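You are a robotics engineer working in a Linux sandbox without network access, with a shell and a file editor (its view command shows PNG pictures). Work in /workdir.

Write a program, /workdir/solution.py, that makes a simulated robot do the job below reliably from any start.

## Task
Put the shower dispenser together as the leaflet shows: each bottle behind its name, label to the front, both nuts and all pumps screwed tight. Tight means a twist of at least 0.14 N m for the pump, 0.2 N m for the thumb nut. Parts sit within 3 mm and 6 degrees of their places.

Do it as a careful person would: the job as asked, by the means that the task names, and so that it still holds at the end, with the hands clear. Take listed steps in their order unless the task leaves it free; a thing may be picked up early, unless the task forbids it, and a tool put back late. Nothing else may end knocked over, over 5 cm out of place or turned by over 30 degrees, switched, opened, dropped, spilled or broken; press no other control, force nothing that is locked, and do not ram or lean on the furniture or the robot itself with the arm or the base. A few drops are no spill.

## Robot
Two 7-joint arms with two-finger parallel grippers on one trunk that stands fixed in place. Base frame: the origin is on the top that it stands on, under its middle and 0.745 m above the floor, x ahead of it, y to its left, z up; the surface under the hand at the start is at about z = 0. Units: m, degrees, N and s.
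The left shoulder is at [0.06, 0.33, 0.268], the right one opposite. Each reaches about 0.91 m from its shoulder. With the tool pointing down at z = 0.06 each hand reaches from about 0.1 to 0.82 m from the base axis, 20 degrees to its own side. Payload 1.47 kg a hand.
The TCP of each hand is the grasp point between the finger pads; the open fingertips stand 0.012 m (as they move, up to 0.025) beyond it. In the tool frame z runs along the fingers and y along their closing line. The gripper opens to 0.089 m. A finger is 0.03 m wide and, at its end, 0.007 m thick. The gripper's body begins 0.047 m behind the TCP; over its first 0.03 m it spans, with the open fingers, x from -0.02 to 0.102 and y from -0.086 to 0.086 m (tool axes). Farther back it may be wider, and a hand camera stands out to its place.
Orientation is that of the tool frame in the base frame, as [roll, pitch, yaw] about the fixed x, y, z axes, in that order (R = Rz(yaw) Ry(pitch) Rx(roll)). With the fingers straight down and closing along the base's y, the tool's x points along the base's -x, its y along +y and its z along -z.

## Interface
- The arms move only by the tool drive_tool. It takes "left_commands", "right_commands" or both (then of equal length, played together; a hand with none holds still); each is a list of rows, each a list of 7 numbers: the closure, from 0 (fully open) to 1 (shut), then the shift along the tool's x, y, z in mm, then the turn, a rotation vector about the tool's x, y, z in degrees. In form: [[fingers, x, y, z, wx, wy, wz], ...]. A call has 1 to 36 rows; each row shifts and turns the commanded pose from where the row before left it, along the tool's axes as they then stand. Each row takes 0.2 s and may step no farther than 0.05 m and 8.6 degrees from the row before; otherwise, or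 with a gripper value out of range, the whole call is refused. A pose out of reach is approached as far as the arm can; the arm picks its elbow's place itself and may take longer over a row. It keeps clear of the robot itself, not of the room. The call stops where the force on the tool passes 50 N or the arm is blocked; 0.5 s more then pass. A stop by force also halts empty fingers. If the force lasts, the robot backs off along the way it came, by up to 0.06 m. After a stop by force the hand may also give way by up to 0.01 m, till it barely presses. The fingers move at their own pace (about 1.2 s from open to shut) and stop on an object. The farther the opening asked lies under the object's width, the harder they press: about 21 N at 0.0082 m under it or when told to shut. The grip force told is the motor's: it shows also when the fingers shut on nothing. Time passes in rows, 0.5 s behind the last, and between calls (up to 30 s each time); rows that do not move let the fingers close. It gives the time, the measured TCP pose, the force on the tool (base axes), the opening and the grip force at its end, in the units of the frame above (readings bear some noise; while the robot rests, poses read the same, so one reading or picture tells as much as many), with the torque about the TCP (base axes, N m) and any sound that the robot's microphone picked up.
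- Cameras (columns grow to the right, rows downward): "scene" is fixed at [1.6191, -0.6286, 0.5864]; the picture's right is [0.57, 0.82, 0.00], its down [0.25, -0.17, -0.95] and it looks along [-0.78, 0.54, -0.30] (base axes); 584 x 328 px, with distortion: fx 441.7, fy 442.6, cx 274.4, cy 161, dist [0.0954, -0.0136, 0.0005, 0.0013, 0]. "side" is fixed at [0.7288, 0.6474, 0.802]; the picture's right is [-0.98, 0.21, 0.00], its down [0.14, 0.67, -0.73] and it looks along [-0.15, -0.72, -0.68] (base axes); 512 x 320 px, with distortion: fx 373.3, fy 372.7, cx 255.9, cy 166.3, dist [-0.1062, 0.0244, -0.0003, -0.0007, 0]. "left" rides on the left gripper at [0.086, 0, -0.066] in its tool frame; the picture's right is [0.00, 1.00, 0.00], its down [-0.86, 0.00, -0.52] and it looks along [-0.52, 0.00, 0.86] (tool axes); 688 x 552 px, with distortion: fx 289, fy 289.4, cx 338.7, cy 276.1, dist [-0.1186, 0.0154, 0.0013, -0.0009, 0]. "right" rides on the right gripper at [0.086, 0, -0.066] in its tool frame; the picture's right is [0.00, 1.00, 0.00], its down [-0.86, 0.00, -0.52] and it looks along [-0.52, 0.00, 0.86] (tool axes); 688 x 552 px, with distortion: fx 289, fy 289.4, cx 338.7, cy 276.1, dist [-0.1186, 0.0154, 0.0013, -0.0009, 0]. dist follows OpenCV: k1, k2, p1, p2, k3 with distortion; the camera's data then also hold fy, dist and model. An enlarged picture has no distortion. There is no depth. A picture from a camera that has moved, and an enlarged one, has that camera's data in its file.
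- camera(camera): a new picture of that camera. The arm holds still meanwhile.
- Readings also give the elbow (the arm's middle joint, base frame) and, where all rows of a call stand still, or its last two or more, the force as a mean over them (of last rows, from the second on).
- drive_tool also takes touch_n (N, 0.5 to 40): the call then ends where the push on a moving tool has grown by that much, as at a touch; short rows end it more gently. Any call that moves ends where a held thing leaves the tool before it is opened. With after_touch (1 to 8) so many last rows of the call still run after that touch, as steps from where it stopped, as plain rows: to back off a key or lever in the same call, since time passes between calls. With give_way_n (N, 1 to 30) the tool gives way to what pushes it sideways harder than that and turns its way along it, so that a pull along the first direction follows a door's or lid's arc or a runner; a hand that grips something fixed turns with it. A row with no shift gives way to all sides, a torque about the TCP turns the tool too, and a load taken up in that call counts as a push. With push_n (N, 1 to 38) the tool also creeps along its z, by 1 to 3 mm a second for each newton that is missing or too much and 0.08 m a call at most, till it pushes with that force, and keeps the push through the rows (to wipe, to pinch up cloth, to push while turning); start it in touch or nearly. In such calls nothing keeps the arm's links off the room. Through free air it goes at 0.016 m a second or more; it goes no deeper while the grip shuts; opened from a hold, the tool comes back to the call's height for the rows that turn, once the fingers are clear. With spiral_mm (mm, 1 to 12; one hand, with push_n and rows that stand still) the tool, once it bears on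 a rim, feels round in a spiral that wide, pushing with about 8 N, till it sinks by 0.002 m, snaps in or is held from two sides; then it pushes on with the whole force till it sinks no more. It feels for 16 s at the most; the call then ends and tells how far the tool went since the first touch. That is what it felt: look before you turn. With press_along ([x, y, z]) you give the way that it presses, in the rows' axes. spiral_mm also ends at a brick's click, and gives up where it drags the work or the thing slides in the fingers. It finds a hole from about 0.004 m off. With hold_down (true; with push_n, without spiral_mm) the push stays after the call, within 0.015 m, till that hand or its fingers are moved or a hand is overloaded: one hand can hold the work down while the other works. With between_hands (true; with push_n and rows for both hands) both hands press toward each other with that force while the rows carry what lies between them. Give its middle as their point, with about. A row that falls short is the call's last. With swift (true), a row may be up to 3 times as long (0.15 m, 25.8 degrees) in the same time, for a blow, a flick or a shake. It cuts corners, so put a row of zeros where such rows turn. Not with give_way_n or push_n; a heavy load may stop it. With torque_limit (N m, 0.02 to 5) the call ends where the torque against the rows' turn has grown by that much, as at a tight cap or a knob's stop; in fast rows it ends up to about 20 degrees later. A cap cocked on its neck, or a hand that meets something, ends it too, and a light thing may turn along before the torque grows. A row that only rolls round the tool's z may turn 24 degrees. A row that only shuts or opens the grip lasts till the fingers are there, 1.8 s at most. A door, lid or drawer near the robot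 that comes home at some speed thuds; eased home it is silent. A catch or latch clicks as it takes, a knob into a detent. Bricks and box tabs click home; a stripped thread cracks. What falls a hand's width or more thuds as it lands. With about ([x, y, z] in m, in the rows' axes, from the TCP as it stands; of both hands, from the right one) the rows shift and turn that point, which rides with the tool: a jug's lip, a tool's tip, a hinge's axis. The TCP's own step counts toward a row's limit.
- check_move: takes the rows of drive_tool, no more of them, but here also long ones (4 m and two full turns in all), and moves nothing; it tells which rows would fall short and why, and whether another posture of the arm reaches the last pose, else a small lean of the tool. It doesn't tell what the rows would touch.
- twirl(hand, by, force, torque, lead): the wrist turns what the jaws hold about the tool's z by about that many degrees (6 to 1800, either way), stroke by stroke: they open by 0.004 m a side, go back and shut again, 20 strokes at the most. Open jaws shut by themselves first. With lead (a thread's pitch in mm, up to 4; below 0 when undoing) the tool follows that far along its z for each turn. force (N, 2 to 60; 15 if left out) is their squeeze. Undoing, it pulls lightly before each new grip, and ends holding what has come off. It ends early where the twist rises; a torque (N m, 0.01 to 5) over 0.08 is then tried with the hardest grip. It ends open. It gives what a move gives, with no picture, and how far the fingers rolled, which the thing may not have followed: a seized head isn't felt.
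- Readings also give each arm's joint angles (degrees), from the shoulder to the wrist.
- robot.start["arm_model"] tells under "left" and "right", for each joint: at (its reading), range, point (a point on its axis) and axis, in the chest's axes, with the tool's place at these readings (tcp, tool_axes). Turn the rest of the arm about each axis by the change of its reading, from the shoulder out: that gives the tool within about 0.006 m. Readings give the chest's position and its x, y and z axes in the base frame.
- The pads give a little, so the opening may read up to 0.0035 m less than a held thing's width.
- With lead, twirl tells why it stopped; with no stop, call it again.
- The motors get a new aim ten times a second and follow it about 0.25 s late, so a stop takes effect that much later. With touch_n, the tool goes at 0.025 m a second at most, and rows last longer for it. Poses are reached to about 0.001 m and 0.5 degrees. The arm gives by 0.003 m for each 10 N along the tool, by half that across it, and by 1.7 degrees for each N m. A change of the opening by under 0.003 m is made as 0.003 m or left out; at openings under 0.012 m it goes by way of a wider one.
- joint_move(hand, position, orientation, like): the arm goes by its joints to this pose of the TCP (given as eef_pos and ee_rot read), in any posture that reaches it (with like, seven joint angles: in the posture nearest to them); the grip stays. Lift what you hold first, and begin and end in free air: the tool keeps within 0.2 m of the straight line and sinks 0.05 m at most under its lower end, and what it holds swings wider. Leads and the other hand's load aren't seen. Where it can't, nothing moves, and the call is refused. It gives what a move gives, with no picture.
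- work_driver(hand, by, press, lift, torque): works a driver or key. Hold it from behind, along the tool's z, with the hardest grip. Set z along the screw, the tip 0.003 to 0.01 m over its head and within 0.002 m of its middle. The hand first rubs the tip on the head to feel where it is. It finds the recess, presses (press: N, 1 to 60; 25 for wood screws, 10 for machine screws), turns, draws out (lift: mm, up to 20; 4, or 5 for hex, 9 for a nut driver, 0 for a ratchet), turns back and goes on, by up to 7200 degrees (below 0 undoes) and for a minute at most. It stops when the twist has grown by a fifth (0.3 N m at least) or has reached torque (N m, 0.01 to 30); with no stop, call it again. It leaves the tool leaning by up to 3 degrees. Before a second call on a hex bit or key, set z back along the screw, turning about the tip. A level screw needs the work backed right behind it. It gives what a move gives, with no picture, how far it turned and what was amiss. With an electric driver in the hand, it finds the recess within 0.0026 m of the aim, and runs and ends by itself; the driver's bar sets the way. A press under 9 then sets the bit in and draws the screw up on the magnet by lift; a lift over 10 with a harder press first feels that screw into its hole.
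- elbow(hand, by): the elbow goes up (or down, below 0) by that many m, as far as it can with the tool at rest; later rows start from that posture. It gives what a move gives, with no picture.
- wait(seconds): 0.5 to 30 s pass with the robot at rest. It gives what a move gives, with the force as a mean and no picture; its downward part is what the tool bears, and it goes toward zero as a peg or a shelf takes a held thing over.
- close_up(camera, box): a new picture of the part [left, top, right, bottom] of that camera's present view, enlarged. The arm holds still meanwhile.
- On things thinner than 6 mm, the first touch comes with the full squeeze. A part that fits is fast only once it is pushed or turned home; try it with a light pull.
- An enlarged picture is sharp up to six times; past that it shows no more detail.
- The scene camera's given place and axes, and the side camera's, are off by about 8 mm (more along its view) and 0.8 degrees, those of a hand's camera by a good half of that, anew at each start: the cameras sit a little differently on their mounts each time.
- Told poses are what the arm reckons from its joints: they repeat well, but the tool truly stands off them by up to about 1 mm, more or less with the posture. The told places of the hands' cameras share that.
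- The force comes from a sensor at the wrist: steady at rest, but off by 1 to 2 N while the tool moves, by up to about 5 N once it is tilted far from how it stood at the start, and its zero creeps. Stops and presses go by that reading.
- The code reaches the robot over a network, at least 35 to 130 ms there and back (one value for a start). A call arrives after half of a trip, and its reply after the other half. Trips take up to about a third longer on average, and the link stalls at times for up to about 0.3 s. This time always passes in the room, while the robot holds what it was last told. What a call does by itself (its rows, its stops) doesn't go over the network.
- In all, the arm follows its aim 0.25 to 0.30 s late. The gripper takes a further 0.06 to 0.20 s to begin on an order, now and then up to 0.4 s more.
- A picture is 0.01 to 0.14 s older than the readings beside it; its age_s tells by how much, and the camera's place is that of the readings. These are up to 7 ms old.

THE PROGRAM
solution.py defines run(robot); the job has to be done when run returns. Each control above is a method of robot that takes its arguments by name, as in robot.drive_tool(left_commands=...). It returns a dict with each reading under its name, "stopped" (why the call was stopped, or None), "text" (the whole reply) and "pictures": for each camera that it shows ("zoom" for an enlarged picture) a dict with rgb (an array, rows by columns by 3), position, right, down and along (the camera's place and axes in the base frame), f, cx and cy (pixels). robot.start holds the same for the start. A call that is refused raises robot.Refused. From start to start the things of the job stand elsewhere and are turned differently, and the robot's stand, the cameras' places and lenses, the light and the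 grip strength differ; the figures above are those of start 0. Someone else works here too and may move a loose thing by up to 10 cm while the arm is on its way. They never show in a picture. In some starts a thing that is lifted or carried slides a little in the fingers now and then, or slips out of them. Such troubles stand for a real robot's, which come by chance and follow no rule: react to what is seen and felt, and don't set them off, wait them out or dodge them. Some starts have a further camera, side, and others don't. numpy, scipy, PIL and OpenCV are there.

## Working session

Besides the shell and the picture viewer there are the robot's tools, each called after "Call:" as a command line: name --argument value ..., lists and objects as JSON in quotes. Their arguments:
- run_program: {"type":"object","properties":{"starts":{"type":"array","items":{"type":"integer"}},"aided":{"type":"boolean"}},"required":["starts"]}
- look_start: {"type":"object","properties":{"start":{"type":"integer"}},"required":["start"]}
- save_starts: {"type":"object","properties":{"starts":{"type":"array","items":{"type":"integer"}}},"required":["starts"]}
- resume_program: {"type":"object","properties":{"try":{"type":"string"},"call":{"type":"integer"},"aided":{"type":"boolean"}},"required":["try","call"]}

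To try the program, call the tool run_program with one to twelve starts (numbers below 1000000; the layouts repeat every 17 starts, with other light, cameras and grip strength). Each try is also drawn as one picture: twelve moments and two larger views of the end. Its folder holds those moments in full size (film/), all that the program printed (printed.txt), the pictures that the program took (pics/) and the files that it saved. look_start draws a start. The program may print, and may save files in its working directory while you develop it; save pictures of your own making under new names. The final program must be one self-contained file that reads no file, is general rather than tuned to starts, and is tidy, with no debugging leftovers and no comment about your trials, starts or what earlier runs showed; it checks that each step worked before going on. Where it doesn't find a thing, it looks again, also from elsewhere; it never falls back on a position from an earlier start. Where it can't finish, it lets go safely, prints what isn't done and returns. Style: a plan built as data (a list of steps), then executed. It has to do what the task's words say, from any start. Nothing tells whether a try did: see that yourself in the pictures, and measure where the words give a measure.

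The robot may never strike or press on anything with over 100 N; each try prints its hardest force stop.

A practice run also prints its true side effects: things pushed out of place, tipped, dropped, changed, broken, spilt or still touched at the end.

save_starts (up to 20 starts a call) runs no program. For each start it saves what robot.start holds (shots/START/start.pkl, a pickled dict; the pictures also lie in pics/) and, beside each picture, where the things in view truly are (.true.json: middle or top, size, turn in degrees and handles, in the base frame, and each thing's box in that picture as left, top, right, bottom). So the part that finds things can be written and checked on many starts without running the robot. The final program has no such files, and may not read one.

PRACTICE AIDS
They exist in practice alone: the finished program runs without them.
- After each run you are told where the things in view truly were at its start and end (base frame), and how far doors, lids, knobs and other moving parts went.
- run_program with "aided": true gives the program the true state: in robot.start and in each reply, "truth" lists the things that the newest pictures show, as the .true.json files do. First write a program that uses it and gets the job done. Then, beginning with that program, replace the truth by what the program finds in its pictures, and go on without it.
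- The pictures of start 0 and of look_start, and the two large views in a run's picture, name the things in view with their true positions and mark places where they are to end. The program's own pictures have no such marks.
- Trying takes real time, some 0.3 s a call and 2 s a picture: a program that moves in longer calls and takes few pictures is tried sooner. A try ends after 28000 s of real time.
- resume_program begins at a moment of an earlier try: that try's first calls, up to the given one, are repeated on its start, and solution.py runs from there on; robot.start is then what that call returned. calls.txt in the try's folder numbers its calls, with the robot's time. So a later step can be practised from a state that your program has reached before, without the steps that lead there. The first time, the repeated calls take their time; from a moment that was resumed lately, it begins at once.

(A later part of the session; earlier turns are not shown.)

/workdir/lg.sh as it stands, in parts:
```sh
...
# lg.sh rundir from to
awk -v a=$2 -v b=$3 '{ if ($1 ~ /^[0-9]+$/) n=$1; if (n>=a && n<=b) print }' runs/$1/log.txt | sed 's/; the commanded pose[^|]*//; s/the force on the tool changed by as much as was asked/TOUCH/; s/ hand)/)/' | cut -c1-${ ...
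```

Call:
run_program --starts '[47,48,49,50,51,52,53,54]'

```text
start 47: the program ran to its end; ended at 851 s after 394 calls; force stops 0; side effects: none; picture: runs/037_start47/film.png
truly, at the start (base frame, m): shampoo bottle middle [0.56, -0.288, 0.075], turned 96.0 degrees; shower gel bottle middle [0.47, -0.23, 0.075], turned 82.0 degrees; hand soap bottle middle [0.645, -0.315, 0.075], turned -92.0 degrees; locking bar middle [0.655, -0.03, 0.024], turned 90.0 degrees; pump middle [0.635, 0.247, 0.091], turned -180.0 degrees; pump middle [0.56, 0.247, 0.091], turned -180.0 degrees; pump middle [0.485, 0.247, 0.091], turned -180.0 degrees; thumb nut middle [0.658, 0.16, 0.017], turned 86.0 degrees; thumb nut middle [0.57, 0.16, 0.017], turned 90.0 degrees; dispenser holder middle [0.515, -0.03, 0.077], turned 90.0 degrees; shower dispenser leaflet middle [0.238, 0.081, 0.133], turned 83.0 degrees; beige work board middle [0.56, -0.03, 0.061], turned 90.0 degrees
truly, at the end (base frame, m): shampoo bottle middle [0.515, -0.1, 0.087], turned 88.0 degrees; shower gel bottle middle [0.515, -0.029, 0.087], turned 88.0 degrees; hand soap bottle middle [0.515, 0.04, 0.087], turned 88.0 degrees; locking bar middle [0.515, -0.03, 0.129], turned 90.0 degrees; pump middle [0.523, 0.041, 0.11], turned 91.0 degrees; pump middle [0.522, -0.031, 0.11], turned 75.0 degrees; pump middle [0.523, -0.099, 0.11], turned 91.0 degrees; thumb nut middle [0.515, -0.152, 0.14], turned -25.0 degrees; thumb nut middle [0.515, 0.092, 0.14], turned 106.0 degrees; shower dispenser leaflet middle [0.238, 0.081, 0.133], turned 83.0 degrees
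[394] The dispenser is put together.
[394] real time 1783 cpu 51 turned [2257, 2254, 716, 731, 717]

start 48: the program ran to its end; ended at 855 s after 427 calls; force stops 0; side effects: none; picture: runs/037_start48/film.png
truly, at the start (base frame, m): shampoo bottle middle [0.56, -0.288, 0.075], turned 96.0 degrees; shower gel bottle middle [0.47, -0.23, 0.075], turned 82.0 degrees; hand soap bottle middle [0.65, -0.346, 0.075], turned 94.0 degrees; locking bar middle [0.655, -0.03, 0.024], turned 90.0 degrees; pump middle [0.635, 0.247, 0.091], turned -180.0 degrees; pump middle [0.56, 0.247, 0.091], turned -180.0 degrees; pump middle [0.485, 0.247, 0.091], turned -180.0 degrees; thumb nut middle [0.65, 0.16, 0.017], turned 90.0 degrees; thumb nut middle [0.569, 0.142, 0.017], turned 69.0 degrees; shower dispenser leaflet middle [0.226, 0.042, 0.133], turned 95.0 degrees; dispenser holder middle [0.515, -0.03, 0.077], turned 90.0 degrees; beige work board middle [0.56, -0.03, 0.061], turned 90.0 degrees
truly, at the end (base frame, m): shampoo bottle middle [0.515, -0.1, 0.087], turned 88.0 degrees; shower gel bottle middle [0.516, -0.03, 0.087], turned 88.0 degrees; hand soap bottle middle [0.516, 0.04, 0.087], turned 88.0 degrees; locking bar middle [0.515, -0.03, 0.129], turned 90.0 degrees; pump middle [0.523, 0.041, 0.11], turned 94.0 degrees; pump middle [0.523, -0.03, 0.11], turned 91.0 degrees; pump middle [0.523, -0.099, 0.11], turned 98.0 degrees; thumb nut middle [0.516, 0.092, 0.14], turned 90.0 degrees; thumb nut middle [0.515, -0.152, 0.14], turned 40.0 degrees; shower dispenser leaflet middle [0.226, 0.042, 0.133], turned 95.0 degrees
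[111] set thumb nut 1 on its thread: the fingers did not close on the thumb nut 1
[427] The dispenser is put together.
[427] real time 1625 cpu 55 turned [2246, 2254, 718, 715, 717]

start 49: the program ran to its end; ended at 838 s after 402 calls; force stops 0; side effects: none; picture: runs/037_start49/film.png
truly, at the start (base frame, m): shampoo bottle middle [0.671, -0.161, 0.075], turned 141.0 degrees; shower gel bottle middle [0.566, -0.184, 0.075], turned 127.0 degrees; hand soap bottle middle [0.775, -0.138, 0.075], turned 139.0 degrees; locking bar middle [0.555, 0.089, 0.024], turned 135.0 degrees; pump middle [0.345, 0.27, 0.091], turned -135.0 degrees; pump middle [0.292, 0.217, 0.091], turned -135.0 degrees; pump middle [0.239, 0.164, 0.091], turned -135.0 degrees; thumb nut middle [0.429, 0.225, 0.017], turned 180.0 degrees; thumb nut middle [0.361, 0.163, 0.017], turned 135.0 degrees; beige work board middle [0.488, 0.021, 0.061], turned 135.0 degrees; dispenser holder middle [0.456, -0.011, 0.077], turned 135.0 degrees
truly, at the end (base frame, m): shampoo bottle middle [0.506, -0.06, 0.087], turned 133.0 degrees; shower gel bottle middle [0.457, -0.01, 0.087], turned 133.0 degrees; hand soap bottle middle [0.407, 0.039, 0.087], turned 133.0 degrees; locking bar middle [0.457, -0.011, 0.129], turned 135.0 degrees; pump middle [0.412, 0.044, 0.11], turned 137.0 degrees; pump middle [0.462, -0.005, 0.11], turned 137.0 degrees; pump middle [0.511, -0.055, 0.11], turned 136.0 degrees; thumb nut middle [0.543, -0.097, 0.14], turned 111.0 degrees; thumb nut middle [0.371, 0.076, 0.14], turned 112.0 degrees; shower dispenser leaflet middle [0.271, -0.186, 0.076], turned 135.0 degrees
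[0] find the holder: the holder is not in sight
[402] The dispenser is put together.
[402] real time 1657 cpu 56 turned [2260, 2256, 718, 718, 718]

start 50: the program ran to its end; ended at 810 s after 396 calls; force stops 0; side effects: none; picture: runs/037_start50/film.png
truly, at the start (base frame, m): shampoo bottle middle [0.56, -0.338, 0.075], turned 96.0 degrees; shower gel bottle middle [0.47, -0.28, 0.075], turned 82.0 degrees; hand soap bottle middle [0.647, -0.358, 0.075], turned 171.0 degrees; locking bar middle [0.655, -0.08, 0.024], turned 90.0 degrees; pump middle [0.635, 0.197, 0.091], turned -180.0 degrees; pump middle [0.56, 0.197, 0.091], turned -180.0 degrees; pump middle [0.485, 0.197, 0.091], turned -180.0 degrees; thumb nut middle [0.642, 0.092, 0.017], turned -142.0 degrees; thumb nut middle [0.572, 0.091, 0.017], turned 90.0 degrees; dispenser holder middle [0.515, -0.08, 0.077], turned 90.0 degrees; shower dispenser leaflet middle [0.229, -0.043, 0.133], turned 86.0 degrees; beige work board middle [0.56, -0.08, 0.061], turned 90.0 degrees
truly, at the end (base frame, m): shampoo bottle middle [0.515, -0.15, 0.087], turned 88.0 degrees; shower gel bottle middle [0.515, -0.08, 0.087], turned 88.0 degrees; hand soap bottle middle [0.515, -0.01, 0.087], turned 88.0 degrees; locking bar middle [0.515, -0.08, 0.129], turned 90.0 degrees; pump middle [0.523, -0.009, 0.11], turned 93.0 degrees; pump middle [0.523, -0.08, 0.11], turned 92.0 degrees; pump middle [0.523, -0.15, 0.11], turned 91.0 degrees; thumb nut middle [0.516, 0.042, 0.14], turned -149.0 degrees; thumb nut middle [0.515, -0.202, 0.14], turned 84.0 degrees
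[396] The dispenser is put together.
[396] real time 1528 cpu 49 turned [2234, 2237, 718, 717, 716]

start 51: the program ran to its end; ended at 827 s after 398 calls; force stops 0; side effects: none; picture: runs/037_start51/film.png
truly, at the start (base frame, m): shampoo bottle middle [0.56, -0.288, 0.075], turned 96.0 degrees; shower gel bottle middle [0.47, -0.23, 0.075], turned 82.0 degrees; hand soap bottle middle [0.642, -0.324, 0.075], turned 167.0 degrees; locking bar middle [0.655, -0.03, 0.024], turned 90.0 degrees; pump middle [0.635, 0.247, 0.091], turned -180.0 degrees; pump middle [0.56, 0.247, 0.091], turned -180.0 degrees; pump middle [0.485, 0.247, 0.091], turned -180.0 degrees; thumb nut middle [0.65, 0.16, 0.017], turned 90.0 degrees; thumb nut middle [0.57, 0.16, 0.017], turned 90.0 degrees; shower dispenser leaflet middle [0.235, 0.001, 0.133], turned 105.0 degrees; dispenser holder middle [0.515, -0.03, 0.077], turned 90.0 degrees; beige work board middle [0.56, -0.03, 0.061], turned 90.0 degrees; red t-shirt middle [0.54, 0.786, 0.028], its own corners (two of the hem, then the upper outer ends) [[0.603, 0.768, 0.002], [0.574, 0.855, 0.002], [0.544, 0.882, 0.001], [0.584, 0.704, 0.001]], the middle of its top edge [0.44, 0.807, 0.002], 20% lying open
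truly, at the end (base frame, m): shampoo bottle middle [0.516, -0.1, 0.087], turned 88.0 degrees; shower gel bottle middle [0.515, -0.03, 0.087], turned 88.0 degrees; hand soap bottle middle [0.515, 0.04, 0.087], turned 88.0 degrees; locking bar middle [0.515, -0.03, 0.129], turned 90.0 degrees; pump middle [0.523, 0.04, 0.11], turned 91.0 degrees; pump middle [0.523, -0.03, 0.11], turned 91.0 degrees; pump middle [0.523, -0.1, 0.11], turned 90.0 degrees; thumb nut middle [0.516, -0.152, 0.14], turned -18.0 degrees; thumb nut middle [0.515, 0.092, 0.14], turned 92.0 degrees
[398] The dispenser is put together.
[398] real time 1694 cpu 51 turned [2248, 2255, 718, 718, 718]

start 52: the program ran to its end; ended at 826 s after 406 calls; force stops 0; side effects: none; picture: runs/037_start52/film.png
truly, at the start (base frame, m): shampoo bottle middle [0.56, -0.188, 0.075], turned 96.0 degrees; shower gel bottle middle [0.47, -0.13, 0.075], turned 82.0 degrees; hand soap bottle middle [0.65, -0.246, 0.075], turned 94.0 degrees; locking bar middle [0.655, 0.07, 0.024], turned 90.0 degrees; pump middle [0.635, 0.347, 0.091], turned -180.0 degrees; pump middle [0.56, 0.347, 0.091], turned -180.0 degrees; pump middle [0.485, 0.347, 0.091], turned -180.0 degrees; thumb nut middle [0.631, 0.269, 0.017], turned -164.0 degrees; thumb nut middle [0.553, 0.275, 0.017], turned -91.0 degrees; shower dispenser leaflet middle [0.271, 0.178, 0.133], turned 98.0 degrees; dispenser holder middle [0.515, 0.07, 0.077], turned 90.0 degrees; beige work board middle [0.56, 0.07, 0.061], turned 90.0 degrees
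truly, at the end (base frame, m): shampoo bottle middle [0.515, 0.0, 0.087], turned 88.0 degrees; shower gel bottle middle [0.515, 0.07, 0.087], turned 88.0 degrees; hand soap bottle middle [0.515, 0.14, 0.087], turned 88.0 degrees; locking bar middle [0.515, 0.069, 0.129], turned 90.0 degrees; pump middle [0.522, 0.141, 0.11], turned 93.0 degrees; pump middle [0.522, 0.07, 0.11], turned 91.0 degrees; pump middle [0.522, 0.0, 0.11], turned 89.0 degrees; thumb nut middle [0.515, -0.052, 0.14], turned -118.0 degrees; thumb nut middle [0.515, 0.192, 0.14], turned -54.0 degrees; shower dispenser leaflet middle [0.271, 0.178, 0.133], turned 98.0 degrees
[169] set thumb nut 2 on its thread: the left hand did not arrive (stopped in row 4 (left hand): the held thing left the tool; the commanded pose is now the measured one)
[406] The dispenser is put together.
[406] real time 1565 cpu 57 turned [2234, 2245, 718, 717, 717]

start 53: the program ran to its end; ended at 848 s after 405 calls; force stops 0; side effects: none; picture: runs/037_start53/film.png
truly, at the start (base frame, m): shampoo bottle middle [0.576, -0.176, 0.075], turned 31.0 degrees; shower gel bottle middle [0.47, -0.13, 0.075], turned 82.0 degrees; hand soap bottle middle [0.666, -0.239, 0.075], turned -76.0 degrees; locking bar middle [0.655, 0.07, 0.024], turned 90.0 degrees; pump middle [0.635, 0.347, 0.091], turned -180.0 degrees; pump middle [0.56, 0.347, 0.091], turned -180.0 degrees; pump middle [0.485, 0.347, 0.091], turned -180.0 degrees; thumb nut middle [0.65, 0.26, 0.017], turned 90.0 degrees; thumb nut middle [0.578, 0.267, 0.017], turned 37.0 degrees; shower dispenser leaflet middle [0.233, 0.099, 0.133], turned 89.0 degrees; dispenser holder middle [0.515, 0.07, 0.077], turned 90.0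 degrees; beige work board middle [0.56, 0.07, 0.061], turned 90.0 degrees
truly, at the end (base frame, m): shampoo bottle middle [0.515, 0.0, 0.087], turned 88.0 degrees; shower gel bottle middle [0.515, 0.07, 0.087], turned 88.0 degrees; hand soap bottle middle [0.515, 0.14, 0.087], turned 88.0 degrees; locking bar middle [0.515, 0.069, 0.129], turned 90.0 degrees; pump middle [0.522, 0.14, 0.11], turned 91.0 degrees; pump middle [0.522, 0.07, 0.11], turned 91.0 degrees; pump middle [0.522, 0.0, 0.11], turned 90.0 degrees; thumb nut middle [0.515, -0.052, 0.14], turned 85.0 degrees; thumb nut middle [0.515, 0.192, 0.14], turned 89.0 degrees; shower dispenser leaflet middle [0.233, 0.099, 0.133], turned 89.0 degrees
[405] The dispenser is put together.
[405] real time 1750 cpu 54 turned [2238, 2250, 718, 718, 718]

start 54: the program ran to its end; ended at 828 s after 391 calls; force stops 0; side effects: none; picture: runs/037_start54/film.png
truly, at the start (base frame, m): shampoo bottle middle [0.56, -0.288, 0.075], turned 96.0 degrees; shower gel bottle middle [0.483, -0.245, 0.075], turned -31.0 degrees; hand soap bottle middle [0.637, -0.327, 0.075], turned -9.0 degrees; locking bar middle [0.655, -0.03, 0.024], turned 90.0 degrees; pump middle [0.635, 0.247, 0.091], turned -180.0 degrees; pump middle [0.56, 0.247, 0.091], turned -180.0 degrees; pump middle [0.485, 0.247, 0.091], turned -180.0 degrees; thumb nut middle [0.618, 0.149, 0.017], turned -155.0 degrees; thumb nut middle [0.57, 0.16, 0.017], turned 90.0 degrees; shower dispenser leaflet middle [0.22, -0.016, 0.133], turned 84.0 degrees; dispenser holder middle [0.515, -0.03, 0.077], turned 90.0 degrees; beige work board middle [0.56, -0.03, 0.061], turned 90.0 degrees
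truly, at the end (base frame, m): shampoo bottle middle [0.515, -0.1, 0.087], turned 88.0 degrees; shower gel bottle middle [0.515, -0.03, 0.087], turned 88.0 degrees; hand soap bottle middle [0.515, 0.04, 0.087], turned 88.0 degrees; locking bar middle [0.515, -0.029, 0.129], turned 90.0 degrees; pump middle [0.523, 0.04, 0.11], turned 89.0 degrees; pump middle [0.523, -0.03, 0.11], turned 90.0 degrees; pump middle [0.523, -0.1, 0.11], turned 91.0 degrees; thumb nut middle [0.515, -0.152, 0.14], turned 113.0 degrees; thumb nut middle [0.515, 0.092, 0.14], turned 106.0 degrees
[391] The dispenser is put together.
[391] real time 1633 cpu 56 turned [2237, 2256, 719, 716, 718]
```

```bash
cd /workdir; awk '/STEP set pump 2/,/STEP set pump 3/' runs/037_start47/log.txt | sed 's/; the commanded pose[^|]*//; s/the force on the tool changed by as much as was asked/TOUCH/; s/ hand)/)/' | cut -c1-300
```

```text
  # STEP set pump 2 on its thread
282 617 r drive 5 {'swift': 1.0} [0.5165, -0.0999, 0.3197] [179.9, 0.1, 16.8] F [0.1, 0.5, -0.4] M [-0.08, 0.02, 0.03] op 0.0441 0.0 j [24, 2, 0, 10] 
283 619 r joint 0  [0.2997, -0.4199, 0.4] [179.8, -0.2, -20.7] F [0.0, 0.5, -0.5] M [-0.07, 0.0, 0.02] op 0.0441 0.1 j [-20, 0, 0, 0] 
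284 620 l drive 2 {'swift': 1.0} [0.28, 0.3005, 0.4202] [179.9, 0.2, -7.9] F [0.4, 0.4, 0.0] M [-0.06, 0.06, 0.01] op 0.0484 0.2 j [8, 0, 0, 0] 
285 623 l joint 0  [0.5595, 0.2396, 0.32] [-179.8, 0.0, 90.2] F [1.3, -0.1, -0.3] M [-0.01, 0.14, 0.0] op 0.0484 0.0 j [10, 1, 0, 100] 
286 624 l drive 5  [0.5601, 0.2409, 0.2232] [179.8, 0.1, 90.3] F [-0.2, 0.2, 0.1] M [-0.03, -0.03, 0.01] op 0.0484 0.1 j [10, 0, 0, 100] 
287 camera left take<fit_part
  # recheck pump 2 0.8 {'pump 2': 0.8} [0.5, -0.5, 0.0, -0.0, 0.0, 0.9]
288 626 l drive 2  [0.5599, 0.2406, 0.2188] [179.8, 0.1, 91.3] F [0.2, 0.2, 0.0] M [-0.04, 0.02, 0.01] op 0.0484 0.1 j [10, 0, 0, 101] 
289 629 l drive 16 {'touch_n': 5.0} [0.5604, 0.2406, 0.1483] [179.8, 0.1, 91.2] F [0.3, 0.1, 0.2] M [-0.03, 0.04, 0.01] op 0.0484 0.1 j [10, 0, 0, 101] 
290 631 l drive 1  [0.5603, 0.2406, 0.1483] [179.8, 0.1, 91.2] F [0.1, -0.2, 0.2] M [0.03, 0.01, 0.01] op 0.0328 25.6 j [10, 0, 0, 101] 
291 633 l drive 10  [0.5599, 0.2407, 0.2638] [179.8, 0.1, 91.2] F [0.2, 0.3, -0.3] M [-0.04, 0.03, 0.01] op 0.0328 25.6 j [10, 0, 0, 101] 
292 637 l drive 15  [0.5168, -0.0303, 0.2982] [180.0, 0.1, -1.6] F [0.1, 0.5, -0.2] M [-0.09, 0.01, 0.01] op 0.0328 25.8 j [24, 18, -7, 41] 
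293 camera left look_at_load<seat
  # in_fingers pump 2 None {'pump 2': 0.81} [-0.3, -0.4, 0.1, 0.1, 0.2, -0.1]
  # follow_holder holder None {'holder': 0.97} [-0.4, 0.2, 0.0, 0.0, -0.0, 0.0]
294 638 l drive 2  [0.5158, -0.0289, 0.2877] [179.6, -0.2, -1.5] F [0.2, 0.1, -0.4] M [-0.01, 0.03, 0.01] op 0.0328 25.6 j [24, 18, -6, 41] 
295 640 l drive 6 {'touch_n': 2.0} [0.5157, -0.0293, 0.2653] [179.6, -0.2, -1.5] F [0.1, 0.4, 0.0] M [-0.07, 0.02, 0.01] op 0.0328 25.3 j [24, 18, -7, 41] 
296 643 l drive 12 {'touch_n': 5.0} [0.5164, -0.0295, 0.2138] [179.6, -0.2, -1.5] F [0.2, 0.2, -0.1] M [-0.04, 0.03, 0.01] op 0.0328 25.6 j [24, 18, -7, 41] 
297 camera left look_at_load<seat
  # in_fingers pump 2 None {'pump 2': 0.24} [-0.1, 0.0, -0.6, 0.2, -0.0, -0.1]
  # follow_neck shower gel bottle None {'shower gel bottle': 0.52} [0.5, 0.1, -0.0, -0.0, 0.0, -0.0]
298 645 l drive 4  [0.5169, -0.0296, 0.1863] [179.6, -0.2, -2.0] F [0.1, 0.0, -0.2] M [0.0, 0.02, 0.01] op 0.0328 25.9 j [24, 18, -8, 41] 
299 646 l drive 7 {'touch_n': 3.0} [0.5172, -0.0299, 0.1791] [179.6, -0.1, -2.0] F [-0.1, 0.4, 0.1] M [-0.06, 0.01, 0.01] op 0.0328 26.0 j [24, 17, -8, 41] stopped in row 6 (left): TOUCH
300 652 l drive 3 {'push_n': 4.0, 'spiral_mm': 4.0, 'press_along': [-0.0, -0.01, 1.0]} [0.5155, -0.0302, 0.1735] [179.5, 0.2, -2.0] F [0.1, 0.3, 0.1] M [-0.03, 0.03, 0.01] op 0.0328 25.7 j [24, 17, -8, 41] the left tool went since the first touch: [-0.0018, -0.0002, -0.0058] | stopped in row 3 (left
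301 653 l drive 1  [0.5155, -0.0302, 0.1735] [179.4, 0.2, -2.0] F [0.4, 0.4, 0.0] M [-0.06, 0.06, 0.01] op 0.0437 0.1 j [24, 17, -8, 41] 
302 654 l drive 4  [0.5154, -0.0293, 0.2339] [179.4, 0.2, -2.0] F [0.2, 0.0, -0.1] M [-0.01, 0.04, 0.0] op 0.0437 0.1 j [24, 18, -6, 40] 
303 camera left check<fit_part
  # follow_holder holder None {'holder': 0.96} [-0.3, -0.1, 0.0, -0.0, -0.0, -0.1]
  # recheck pump 2 0.83 {'pump 2': 0.83} [0.4, -1.1, 0.0, 0.0, 0.0, -0.4]
  # STEP screw pump 2 tight
304 656 l drive 3 {'swift': 1.0} [0.516, -0.0307, 0.2289] [179.9, -0.1, 12.8] F [0.4, 0.1, 0.0] M [-0.02, 0.05, 0.01] op 0.0437 0.0 j [26, 16, -6, 55] 
305 camera left screw<go
  # recheck pump 2 0.77 {'pump 2': 0.77} [0.3, 0.4, -0.0, -0.0, 0.0, -0.1]
306 657 l drive 3 {'swift': 1.0} [0.5166, -0.0303, 0.2156] [179.9, -0.1, 12.8] F [0.4, -0.2, 0.0] M [0.03, 0.06, 0.01] op 0.0437 0.1 j [26, 15, -6, 55] 
307 660 l drive 10 {'touch_n': 5.0} [0.5167, -0.0303, 0.1728] [179.9, 0.0, 12.8] F [0.1, 0.4, -0.2] M [-0.07, 0.01, 0.01] op 0.0437 0.1 j [26, 15, -7, 56] 
308 661 l drive 1  [0.5169, -0.0303, 0.174] [179.9, 0.0, 12.8] F [0.3, 0.3, 0.8] M [-0.04, 0.04, 0.01] op 0.0328 25.9 j [26, 15, -7, 56] 
309 664 l drive 11 {'torque_limit': 0.12} [0.5164, -0.0304, 0.1726] [179.8, -0.2, -171.6] F [-1.8, 1.0, 2.8] M [0.0, 0.05, 0.03] op 0.0328 26.2 j [3, 44, -23, -119] 
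310 666 l drive 1  [0.5164, -0.0303, 0.1725] [179.8, -0.2, -171.8] F [0.0, 0.3, -0.3] M [-0.05, 0.0, 0.01] op 0.0441 0.0 j [3, 44, -23, -119] 
311 670 l drive 17 {'swift': 1.0} [0.5171, -0.0303, 0.2135] [179.9, -0.2, 8.8] F [0.1, 0.1, -0.4] M [-0.02, 0.01, 0.0] op 0.0441 0.1 j [25, 16, -7, 51] 
312 672 l drive 10 {'touch_n': 5.0} [0.517, -0.0303, 0.1719] [-180.0, -0.2, 8.8] F [0.2, 0.1, 0.0] M [-0.02, 0.02, 0.01] op 0.0441 0.1 j [26, 15, -7, 52] 
313 674 l drive 1  [0.517, -0.0304, 0.1722] [179.9, -0.2, 8.8] F [0.1, -0.1, -0.2] M [0.0, 0.01, 0.01] op 0.0328 25.8 j [26, 15, -7, 52] 
314 677 l drive 10 {'torque_limit': 0.12} [0.516, -0.0303, 0.1708] [-180.0, -0.1, -171.7] F [-3.3, 1.4, 2.3] M [0.03, 0.11, 0.04] op 0.0328 26.3 j [2, 46, -25, -118] 
315 679 l drive 1  [0.516, -0.0301, 0.1708] [-180.0, -0.1, -171.9] F [-0.1, -0.1, 0.1] M [0.01, -0.02, 0.0] op 0.0441 0.1 j [2, 46, -25, -118] 
316 683 l drive 17 {'swift': 1.0} [0.5163, -0.0304, 0.2118] [179.9, 0.1, 8.7] F [0.3, 0.3, -0.3] M [-0.05, 0.03, 0.01] op 0.0441 0.1 j [24, 17, -7, 52] 
317 686 l drive 10 {'touch_n': 5.0} [0.5166, -0.0305, 0.1707] [179.9, 0.2, 8.7] F [0.0, -0.1, -0.1] M [0.0, -0.01, 0.01] op 0.0441 0.1 j [24, 17, -8, 52] 
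318 687 l drive 1  [0.5165, -0.0305, 0.1707] [179.9, 0.2, 8.7] F [-0.1, 0.2, 0.1] M [-0.05, -0.02, 0.01] op 0.0328 26.3 j [24, 17, -8, 52] 
319 690 l drive 10 {'torque_limit': 0.12} [0.5166, -0.03, 0.1693] [-179.9, -0.1, -171.6] F [-3.0, 2.7, 2.4] M [0.05, 0.16, 0.05] op 0.0328 26.1 j [0, 48, -26, -117] 
320 691 l drive 1  [0.5166, -0.0299, 0.1693] [-179.9, -0.1, -171.7] F [0.3, 0.2, 0.1] M [-0.04, 0.04, 0.01] op 0.0441 0.0 j [0, 48, -26, -117] 
321 695 l drive 17 {'swift': 1.0} [0.5169, -0.0305, 0.2108] [-180.0, -0.2, 8.8] F [0.0, 0.3, -0.3] M [-0.06, 0.0, 0.01] op 0.0441 0.2 j [23, 18, -8, 52] 
322 698 l drive 10 {'touch_n': 5.0} [0.5169, -0.0305, 0.1689] [-180.0, -0.2, 8.8] F [0.0, 0.1, -0.2] M [-0.02, -0.01, 0.01] op 0.0441 0.1 j [23, 18, -9, 53] 
323 699 l drive 1  [0.5169, -0.0305, 0.169] [-180.0, -0.2, 8.4] F [0.0, -0.2, 0.2] M [0.01, -0.01, 0.01] op 0.0328 25.7 j [23, 18, -9, 52] 
324 705 l drive 24 {'torque_limit': 0.12} [0.516, -0.0302, 0.1677] [-180.0, -0.2, -163.5] F [-0.8, 0.1, -0.1] M [-0.02, 0.02, -0.06] op 0.0328 25.9 j [0, 48, -26, -109] stopped in row 23 (left): the torque grew by the amount asked
325 706 l drive 1  [0.5159, -0.0301, 0.1677] [-180.0, -0.2, -163.2] F [0.0, 0.1, -0.3] M [-0.02, 0.0, 0.01] op 0.0441 0.0 j [0, 48, -26, -109] 
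326 710 l drive 17 {'swift': 1.0} [0.5169, -0.0308, 0.2098] [-180.0, 0.2, 16.7] F [-0.1, 0.0, 0.0] M [-0.01, -0.02, 0.01] op 0.0441 0.1 j [23, 18, -8, 60] 
327 713 l drive 10 {'touch_n': 5.0} [0.5167, -0.0306, 0.1675] [-180.0, 0.2, 16.6] F [0.0, 0.4, -0.2] M [-0.07, -0.01, 0.01] op 0.0441 0.0 j [24, 18, -8, 60] 
328 714 l drive 1  [0.5168, -0.0304, 0.1677] [-179.9, -0.3, 16.5] F [0.1, 0.2, 0.3] M [0.0, -0.02, 0.01] op 0.0328 26.3 j [24, 18, -9, 60] 
329 716 l drive 36 {'torque_limit': 0.17} [0.517, -0.03, 0.1674] [-179.9, -0.1, 11.0] F [-0.1, 0.0, 0.0] M [0.01, 0.0, 0.02] op 0.0328 25.7 j [23, 18, -9, 55] stopped in row 5 (left): the torque grew by the amount asked
330 718 l drive 3  [0.5171, -0.0299, 0.1673] [180.0, 0.0, 2.6] F [-0.1, 0.2, 0.1] M [-0.01, -0.03, 0.25] op 0.0328 26.7 j [22, 20, -10, 47] 
331 719 l drive 1  [0.5171, -0.03, 0.1673] [179.9, 0.0, 2.1] F [0.0, -0.2, 0.1] M [0.03, 0.0, 0.01] op 0.0441 0.1 j [22, 20, -10, 46] 
332 720 l drive 4  [0.5172, -0.0301, 0.2277] [179.9, 0.0, 2.1] F [0.0, 0.2, -0.4] M [-0.05, -0.01, 0.01] op 0.0441 0.0 j [22, 20, -8, 45] 
333 camera left check<screw
  # follow_holder holder None {'holder': 0.95} [0.6, 0.3, 0.0, 0.0, 0.0, 0.0]
  # recheck pump 2 0.81 {'pump 2': 0.81} [-0.1, 0.7, 0.6, -0.0, -0.0, -0.8]
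  # turned 731
  # STEP set pump 3 on its thread
```

```bash
cd /workdir && awk '/STEP set pump 1/,/STEP set pump 2/' runs/037_start48/log.txt | sed 's/; the commanded pose[^|]*//; s/the force on the tool changed by as much as was asked/TOUCH/; s/ hand)/)/' | cut -c1-300
```

```text
  # STEP set pump 1 on its thread
259 537 l drive 5 {'swift': 1.0} [0.5151, 0.0929, 0.3204] [-179.9, -0.1, 18.7] F [-0.5, 0.0, -0.4] M [0.0, -0.09, -0.01] op 0.0476 0.0 j [27, 1, 0, 46] 
260 539 l joint 0  [0.4841, 0.2413, 0.32] [179.9, -0.2, 90.1] F [-0.1, -0.3, -0.1] M [0.05, -0.02, 0.01] op 0.0476 0.2 j [10, 2, 0, 102] 
261 540 l drive 5  [0.485, 0.2402, 0.223] [-179.9, 0.1, 90.2] F [0.0, -0.4, -0.2] M [0.08, -0.02, 0.0] op 0.0476 0.1 j [10, 2, 0, 102] 
262 camera left take<fit_part
  # recheck pump 1 0.79 {'pump 1': 0.79} [0.4, -0.6, 0.0, 0.0, 0.0, -1.8]
263 542 l drive 2  [0.4851, 0.2405, 0.2191] [-180.0, 0.2, 88.4] F [-0.3, -0.1, -0.1] M [0.02, -0.06, 0.01] op 0.0476 0.1 j [10, 2, 0, 100] 
264 546 l drive 16 {'touch_n': 5.0} [0.4849, 0.2407, 0.1483] [-180.0, 0.1, 88.5] F [-0.3, -0.2, -0.3] M [0.05, -0.07, 0.0] op 0.0476 0.0 j [10, 2, 0, 100] 
265 547 l drive 1  [0.4849, 0.2408, 0.1484] [-180.0, 0.1, 88.5] F [-0.3, -0.2, -0.2] M [0.05, -0.06, 0.01] op 0.0328 22.7 j [10, 2, 0, 100] 
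266 550 l drive 10  [0.4852, 0.2406, 0.264] [179.9, 0.2, 88.5] F [0.1, -0.1, -0.5] M [0.02, 0.01, 0.01] op 0.0328 22.6 j [10, 2, 0, 100] 
267 553 l drive 15  [0.5147, -0.0999, 0.2979] [179.7, 0.1, -1.8] F [-0.4, 0.0, -0.3] M [0.01, -0.06, 0.0] op 0.0328 22.6 j [31, 20, -11, 47] 
268 camera left look_at_load<seat
  # in_fingers pump 1 None {'pump 1': 0.21} [-0.9, -0.2, -0.5, 0.0, 0.3, -0.0]
  # follow_holder holder None {'holder': 0.96} [0.4, 0.2, 0.0, 0.0, -0.0, -0.1]
269 554 l drive 2  [0.5161, -0.0987, 0.2878] [179.9, -0.3, -1.8] F [-0.5, 0.2, -0.4] M [0.0, -0.08, 0.0] op 0.0328 22.8 j [31, 20, -11, 47] 
270 556 l drive 6 {'touch_n': 2.0} [0.5162, -0.099, 0.2658] [179.9, -0.3, -1.8] F [-0.2, -0.1, -0.7] M [0.01, -0.04, -0.01] op 0.0328 22.6 j [30, 20, -11, 47] 
271 559 l drive 12 {'touch_n': 5.0} [0.5161, -0.0986, 0.2134] [-180.0, -0.3, -1.8] F [-0.7, 0.1, -0.3] M [-0.01, -0.1, 0.01] op 0.0328 23.2 j [30, 19, -11, 48] 
272 camera left look_at_load<seat
  # in_fingers pump 1 None {'pump 1': 0.21} [-0.0, -0.4, -0.2, 0.4, 0.2, -0.0]
  # follow_neck shampoo bottle None {'shampoo bottle': 0.52} [-0.3, -0.4, 0.0, 0.0, -0.0, 0.0]
273 561 l drive 4  [0.5158, -0.0988, 0.1859] [179.9, -0.3, -1.8] F [-0.2, -0.1, -0.7] M [0.03, -0.04, 0.01] op 0.0328 22.9 j [30, 19, -11, 48] 
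274 563 l drive 7 {'touch_n': 3.0} [0.5156, -0.0991, 0.1735] [179.9, -0.3, -1.8] F [0.2, 0.1, 0.6] M [0.0, 0.03, 0.01] op 0.0328 23.0 j [30, 19, -12, 48] stopped in row 7 (left): TOUCH
275 564 l drive 1  [0.5156, -0.0991, 0.1734] [179.9, -0.3, -1.8] F [0.0, 0.2, -0.1] M [-0.02, 0.0, 0.0] op 0.0436 0.0 j [30, 19, -12, 48] 
276 566 l drive 4  [0.5151, -0.099, 0.2332] [179.9, -0.3, -1.8] F [-0.6, 0.1, -0.5] M [0.0, -0.1, -0.01] op 0.0436 0.1 j [30, 19, -11, 47] 
277 camera left check<fit_part
  # follow_holder holder None {'holder': 0.95} [-0.2, -0.3, 0.1, 0.0, -0.0, 0.0]
  # recheck pump 1 0.85 {'pump 1': 0.85} [0.8, 0.1, -0.0, 0.0, -0.0, 0.4]
  # STEP screw pump 1 tight
278 568 l drive 5 {'swift': 1.0} [0.5152, -0.0979, 0.3203] [179.8, -0.4, -1.8] F [-0.3, -0.3, -0.1] M [0.06, -0.06, 0.0] op 0.0436 0.1 j [33, 19, -11, 46] 
279 570 l joint 0  [0.2793, 0.3005, 0.4201] [-179.8, -0.1, -7.7] F [-0.2, -0.3, 0.1] M [0.06, -0.03, 0.0] op 0.0436 0.1 j [8, 0, 0, 0] 
280 571 r drive 2 {'swift': 1.0} [0.2997, -0.4199, 0.4003] [-180.0, 0.1, -20.7] F [-0.1, 0.2, 0.0] M [-0.02, -0.01, -0.01] op 0.0436 0.1 j [-20, 0, 0, 1] 
281 574 r joint 0  [0.516, -0.1004, 0.32] [179.9, -0.1, 13.1] F [-0.1, 0.3, 0.5] M [-0.04, 0.01, 0.0] op 0.0436 0.1 j [22, 5, -1, 14] 
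282 576 r drive 5  [0.5168, -0.0997, 0.228] [179.8, 0.0, 13.7] F [-0.1, 0.4, 0.1] M [-0.06, -0.01, 0.0] op 0.0436 0.1 j [22, 5, -1, 14] 
283 camera right screw<go
  # recheck pump 1 0.88 {'pump 1': 0.88} [0.1, -0.3, 0.0, -0.0, 0.0, 0.4]
284 578 r drive 3 {'swift': 1.0} [0.5164, -0.0989, 0.216] [-179.7, 0.1, 13.7] F [0.1, 0.4, 0.2] M [-0.06, 0.01, 0.0] op 0.0436 0.2 j [22, 5, 0, 14] 
285 580 r drive 10 {'touch_n': 5.0} [0.5167, -0.0986, 0.1726] [-179.7, 0.1, 13.6] F [-0.2, 0.4, 0.3] M [-0.06, -0.03, 0.0] op 0.0436 0.1 j [27, -1, 0, 13] 
286 582 r drive 1  [0.5167, -0.0984, 0.1736] [179.9, 0.0, 13.7] F [-0.2, 0.2, 0.2] M [-0.02, -0.06, 0.0] op 0.0328 23.2 j [28, -1, 0, 13] 
287 584 r drive 9 {'torque_limit': 0.12} [0.5161, -0.0993, 0.1724] [179.8, -0.3, -106.3] F [-2.7, -1.7, 1.4] M [-0.08, -0.06, 0.04] op 0.0328 22.9 j [36, -10, 2, 132] 
288 586 r drive 1  [0.5166, -0.0982, 0.1721] [-179.9, 0.0, -106.4] F [-0.1, 0.4, 0.3] M [-0.05, -0.01, -0.01] op 0.0439 0.1 j [36, -10, 2, 132] 
289 590 r drive 17 {'swift': 1.0} [0.5174, -0.0993, 0.214] [-180.0, -0.1, 73.8] F [-0.2, 0.3, 0.4] M [-0.05, -0.02, 0.0] op 0.0439 0.0 j [23, 4, 0, -47] 
290 592 r drive 10 {'touch_n': 5.0} [0.5171, -0.0994, 0.1721] [-180.0, -0.1, 73.8] F [0.0, 0.2, 0.5] M [-0.03, 0.01, 0.0] op 0.0439 0.0 j [23, 4, -1, -46] 
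291 593 r drive 1  [0.517, -0.0994, 0.172] [-180.0, -0.1, 73.8] F [-0.3, 0.4, 0.4] M [-0.05, -0.04, 0.0] op 0.0328 23.3 j [23, 4, -1, -46] 
292 596 r drive 10 {'torque_limit': 0.12} [0.5169, -0.0996, 0.1705] [179.8, 0.0, -106.1] F [-0.7, -0.4, 2.5] M [-0.04, 0.07, 0.01] op 0.0328 22.7 j [40, -14, 4, 130] 
293 598 r drive 1  [0.5171, -0.0991, 0.1695] [179.8, 0.0, -106.1] F [-0.1, 0.4, 0.3] M [-0.07, -0.02, 0.0] op 0.0439 0.0 j [40, -14, 4, 130] 
294 602 r drive 17 {'swift': 1.0} [0.517, -0.0992, 0.2123] [179.9, 0.2, 73.9] F [-0.2, 0.4, 0.2] M [-0.05, -0.03, 0.01] op 0.0439 0.0 j [26, 0, 0, -47] 
295 604 r drive 10 {'touch_n': 5.0} [0.5173, -0.0994, 0.1711] [-180.0, 0.2, 73.8] F [-0.1, 0.1, 0.3] M [-0.01, 0.0, 0.01] op 0.0439 0.1 j [26, 1, 0, -47] 
296 606 r drive 1  [0.5173, -0.0994, 0.1712] [179.9, 0.2, 73.8] F [0.1, 0.3, 0.5] M [-0.04, 0.01, 0.01] op 0.0328 23.1 j [26, 1, 0, -47] 
297 609 r drive 10 {'torque_limit': 0.12} [0.5172, -0.0994, 0.17] [179.7, 0.0, -106.2] F [-1.3, 0.3, 2.2] M [0.04, 0.09, -0.01] op 0.0328 22.5 j [43, -17, 4, 130] 
298 610 r drive 1  [0.5171, -0.0995, 0.1699] [-179.9, 0.4, -106.2] F [0.0, -0.1, 0.4] M [0.02, 0.0, 0.0] op 0.0439 0.0 j [43, -17, 4, 130] 
299 614 r drive 17 {'swift': 1.0} [0.5173, -0.0996, 0.2116] [179.9, 0.1, 73.7] F [-0.1, 0.4, 0.3] M [-0.05, -0.02, 0.0] op 0.0439 0.0 j [29, -2, 0, -47] 
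300 617 r drive 10 {'touch_n': 5.0} [0.5174, -0.0997, 0.1695] [-180.0, 0.2, 73.6] F [0.0, 0.2, 0.3] M [-0.02, 0.0, 0.0] op 0.0439 0.0 j [33, -7, 2, -48] 
301 618 r drive 1  [0.5174, -0.0998, 0.1694] [179.9, 0.1, 73.6] F [-0.4, 0.3, 0.4] M [-0.02, -0.01, 0.0] op 0.0328 22.8 j [33, -7, 2, -48] 
302 622 r drive 14 {'torque_limit': 0.12} [0.5166, -0.0995, 0.1676] [179.9, 0.0, -108.3] F [-0.6, 0.0, 0.4] M [-0.02, -0.01, 0.02] op 0.0328 23.0 j [46, -20, 5, 131] 
303 623 r drive 1  [0.5166, -0.0994, 0.1676] [179.9, 0.0, -108.3] F [-0.1, 0.3, 0.4] M [-0.05, -0.02, 0.01] op 0.0439 0.1 j [46, -20, 5, 131] 
304 627 r drive 17 {'swift': 1.0} [0.5173, -0.0995, 0.2093] [179.9, -0.2, 71.8] F [-0.1, 0.4, 0.4] M [-0.06, 0.0, 0.0] op 0.0439 0.0 j [37, -11, 2, -46] 
305 629 r drive 10 {'touch_n': 5.0} [0.5171, -0.0994, 0.1684] [179.9, -0.2, 71.8] F [0.0, 0.3, 0.4] M [-0.03, 0.01, 0.01] op 0.0439 0.1 j [37, -10, 3, -47] 
306 631 r drive 1  [0.5171, -0.0995, 0.1683] [179.9, -0.2, 71.8] F [-0.1, 0.5, 0.5] M [-0.06, -0.02, 0.0] op 0.0328 23.1 j [37, -10, 3, -47] 
307 634 r drive 36 {'torque_limit': 0.12} [0.5169, -0.1002, 0.168] [179.8, 0.1, 29.0] F [0.0, 0.2, 0.6] M [-0.09, -0.01, 0.0] op 0.0328 22.3 j [39, -13, 3, -4] stopped in row 12 (right): the torque grew by the amount asked
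308 635 r drive 1  [0.5169, -0.1002, 0.168] [179.8, 0.1, 29.0] F [0.1, 0.5, 0.3] M [-0.07, 0.01, 0.0] op 0.0439 0.1 j [39, -13, 3, -4] 
309 637 r drive 6 {'swift': 1.0} [0.5172, -0.0998, 0.2095] [179.8, 0.1, 29.0] F [0.0, 0.6, 0.1] M [-0.09, -0.01, 0.0] op 0.0439 0.0 j [39, -13, 2, -4] 
310 639 r drive 10 {'touch_n': 5.0} [0.5171, -0.0997, 0.1668] [179.8, 0.1, 29.0] F [-0.1, 0.5, 0.2] M [-0.07, -0.01, 0.0] op 0.0439 0.0 j [39, -13, 3, -4] 
311 640 r drive 1  [0.517, -0.0995, 0.1672] [-179.8, 0.1, 29.0] F [0.0, 0.3, 0.4] M [-0.07, 0.02, -0.01] op 0.0328 23.1 j [39, -13, 3, -5] 
312 642 r drive 36 {'torque_limit': 0.17} [0.5172, -0.0996, 0.1671] [-180.0, 0.1, 24.8] F [0.0, 0.4, 0.4] M [-0.06, 0.03, 0.0] op 0.0328 23.1 j [39, -13, 3, 0] stopped in row 5 (right): the torque grew by the amount asked
313 643 r drive 3  [0.5174, -0.0997, 0.1671] [180.0, 0.1, 16.3] F [0.1, 0.3, 0.2] M [-0.06, -0.02, 0.18] op 0.0328 23.3 j [40, -14, 3, 8] 
314 644 r drive 1  [0.5174, -0.0997, 0.167] [-180.0, 0.1, 15.8] F [-0.1, 0.3, 0.3] M [-0.05, -0.01, 0.0] op 0.0439 0.1 j [40, -14, 3, 8] 
315 646 r drive 4  [0.5173, -0.0995, 0.2273] [-180.0, 0.0, 15.8] F [-0.4, 0.4, 0.1] M [-0.07, -0.04, 0.01] op 0.0439 0.0 j [39, -13, 2, 9] 
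316 camera right check<screw
  # follow_holder holder None {'holder': 0.97} [-0.1, -0.7, 0.0, -0.0, -0.0, 0.0]
  # recheck pump 1 0.86 {'pump 1': 0.86} [0.5, 0.9, 1.0, 0.0, -0.0, 0.1]
  # turned 718
  # STEP set pump 2 on its thread
```

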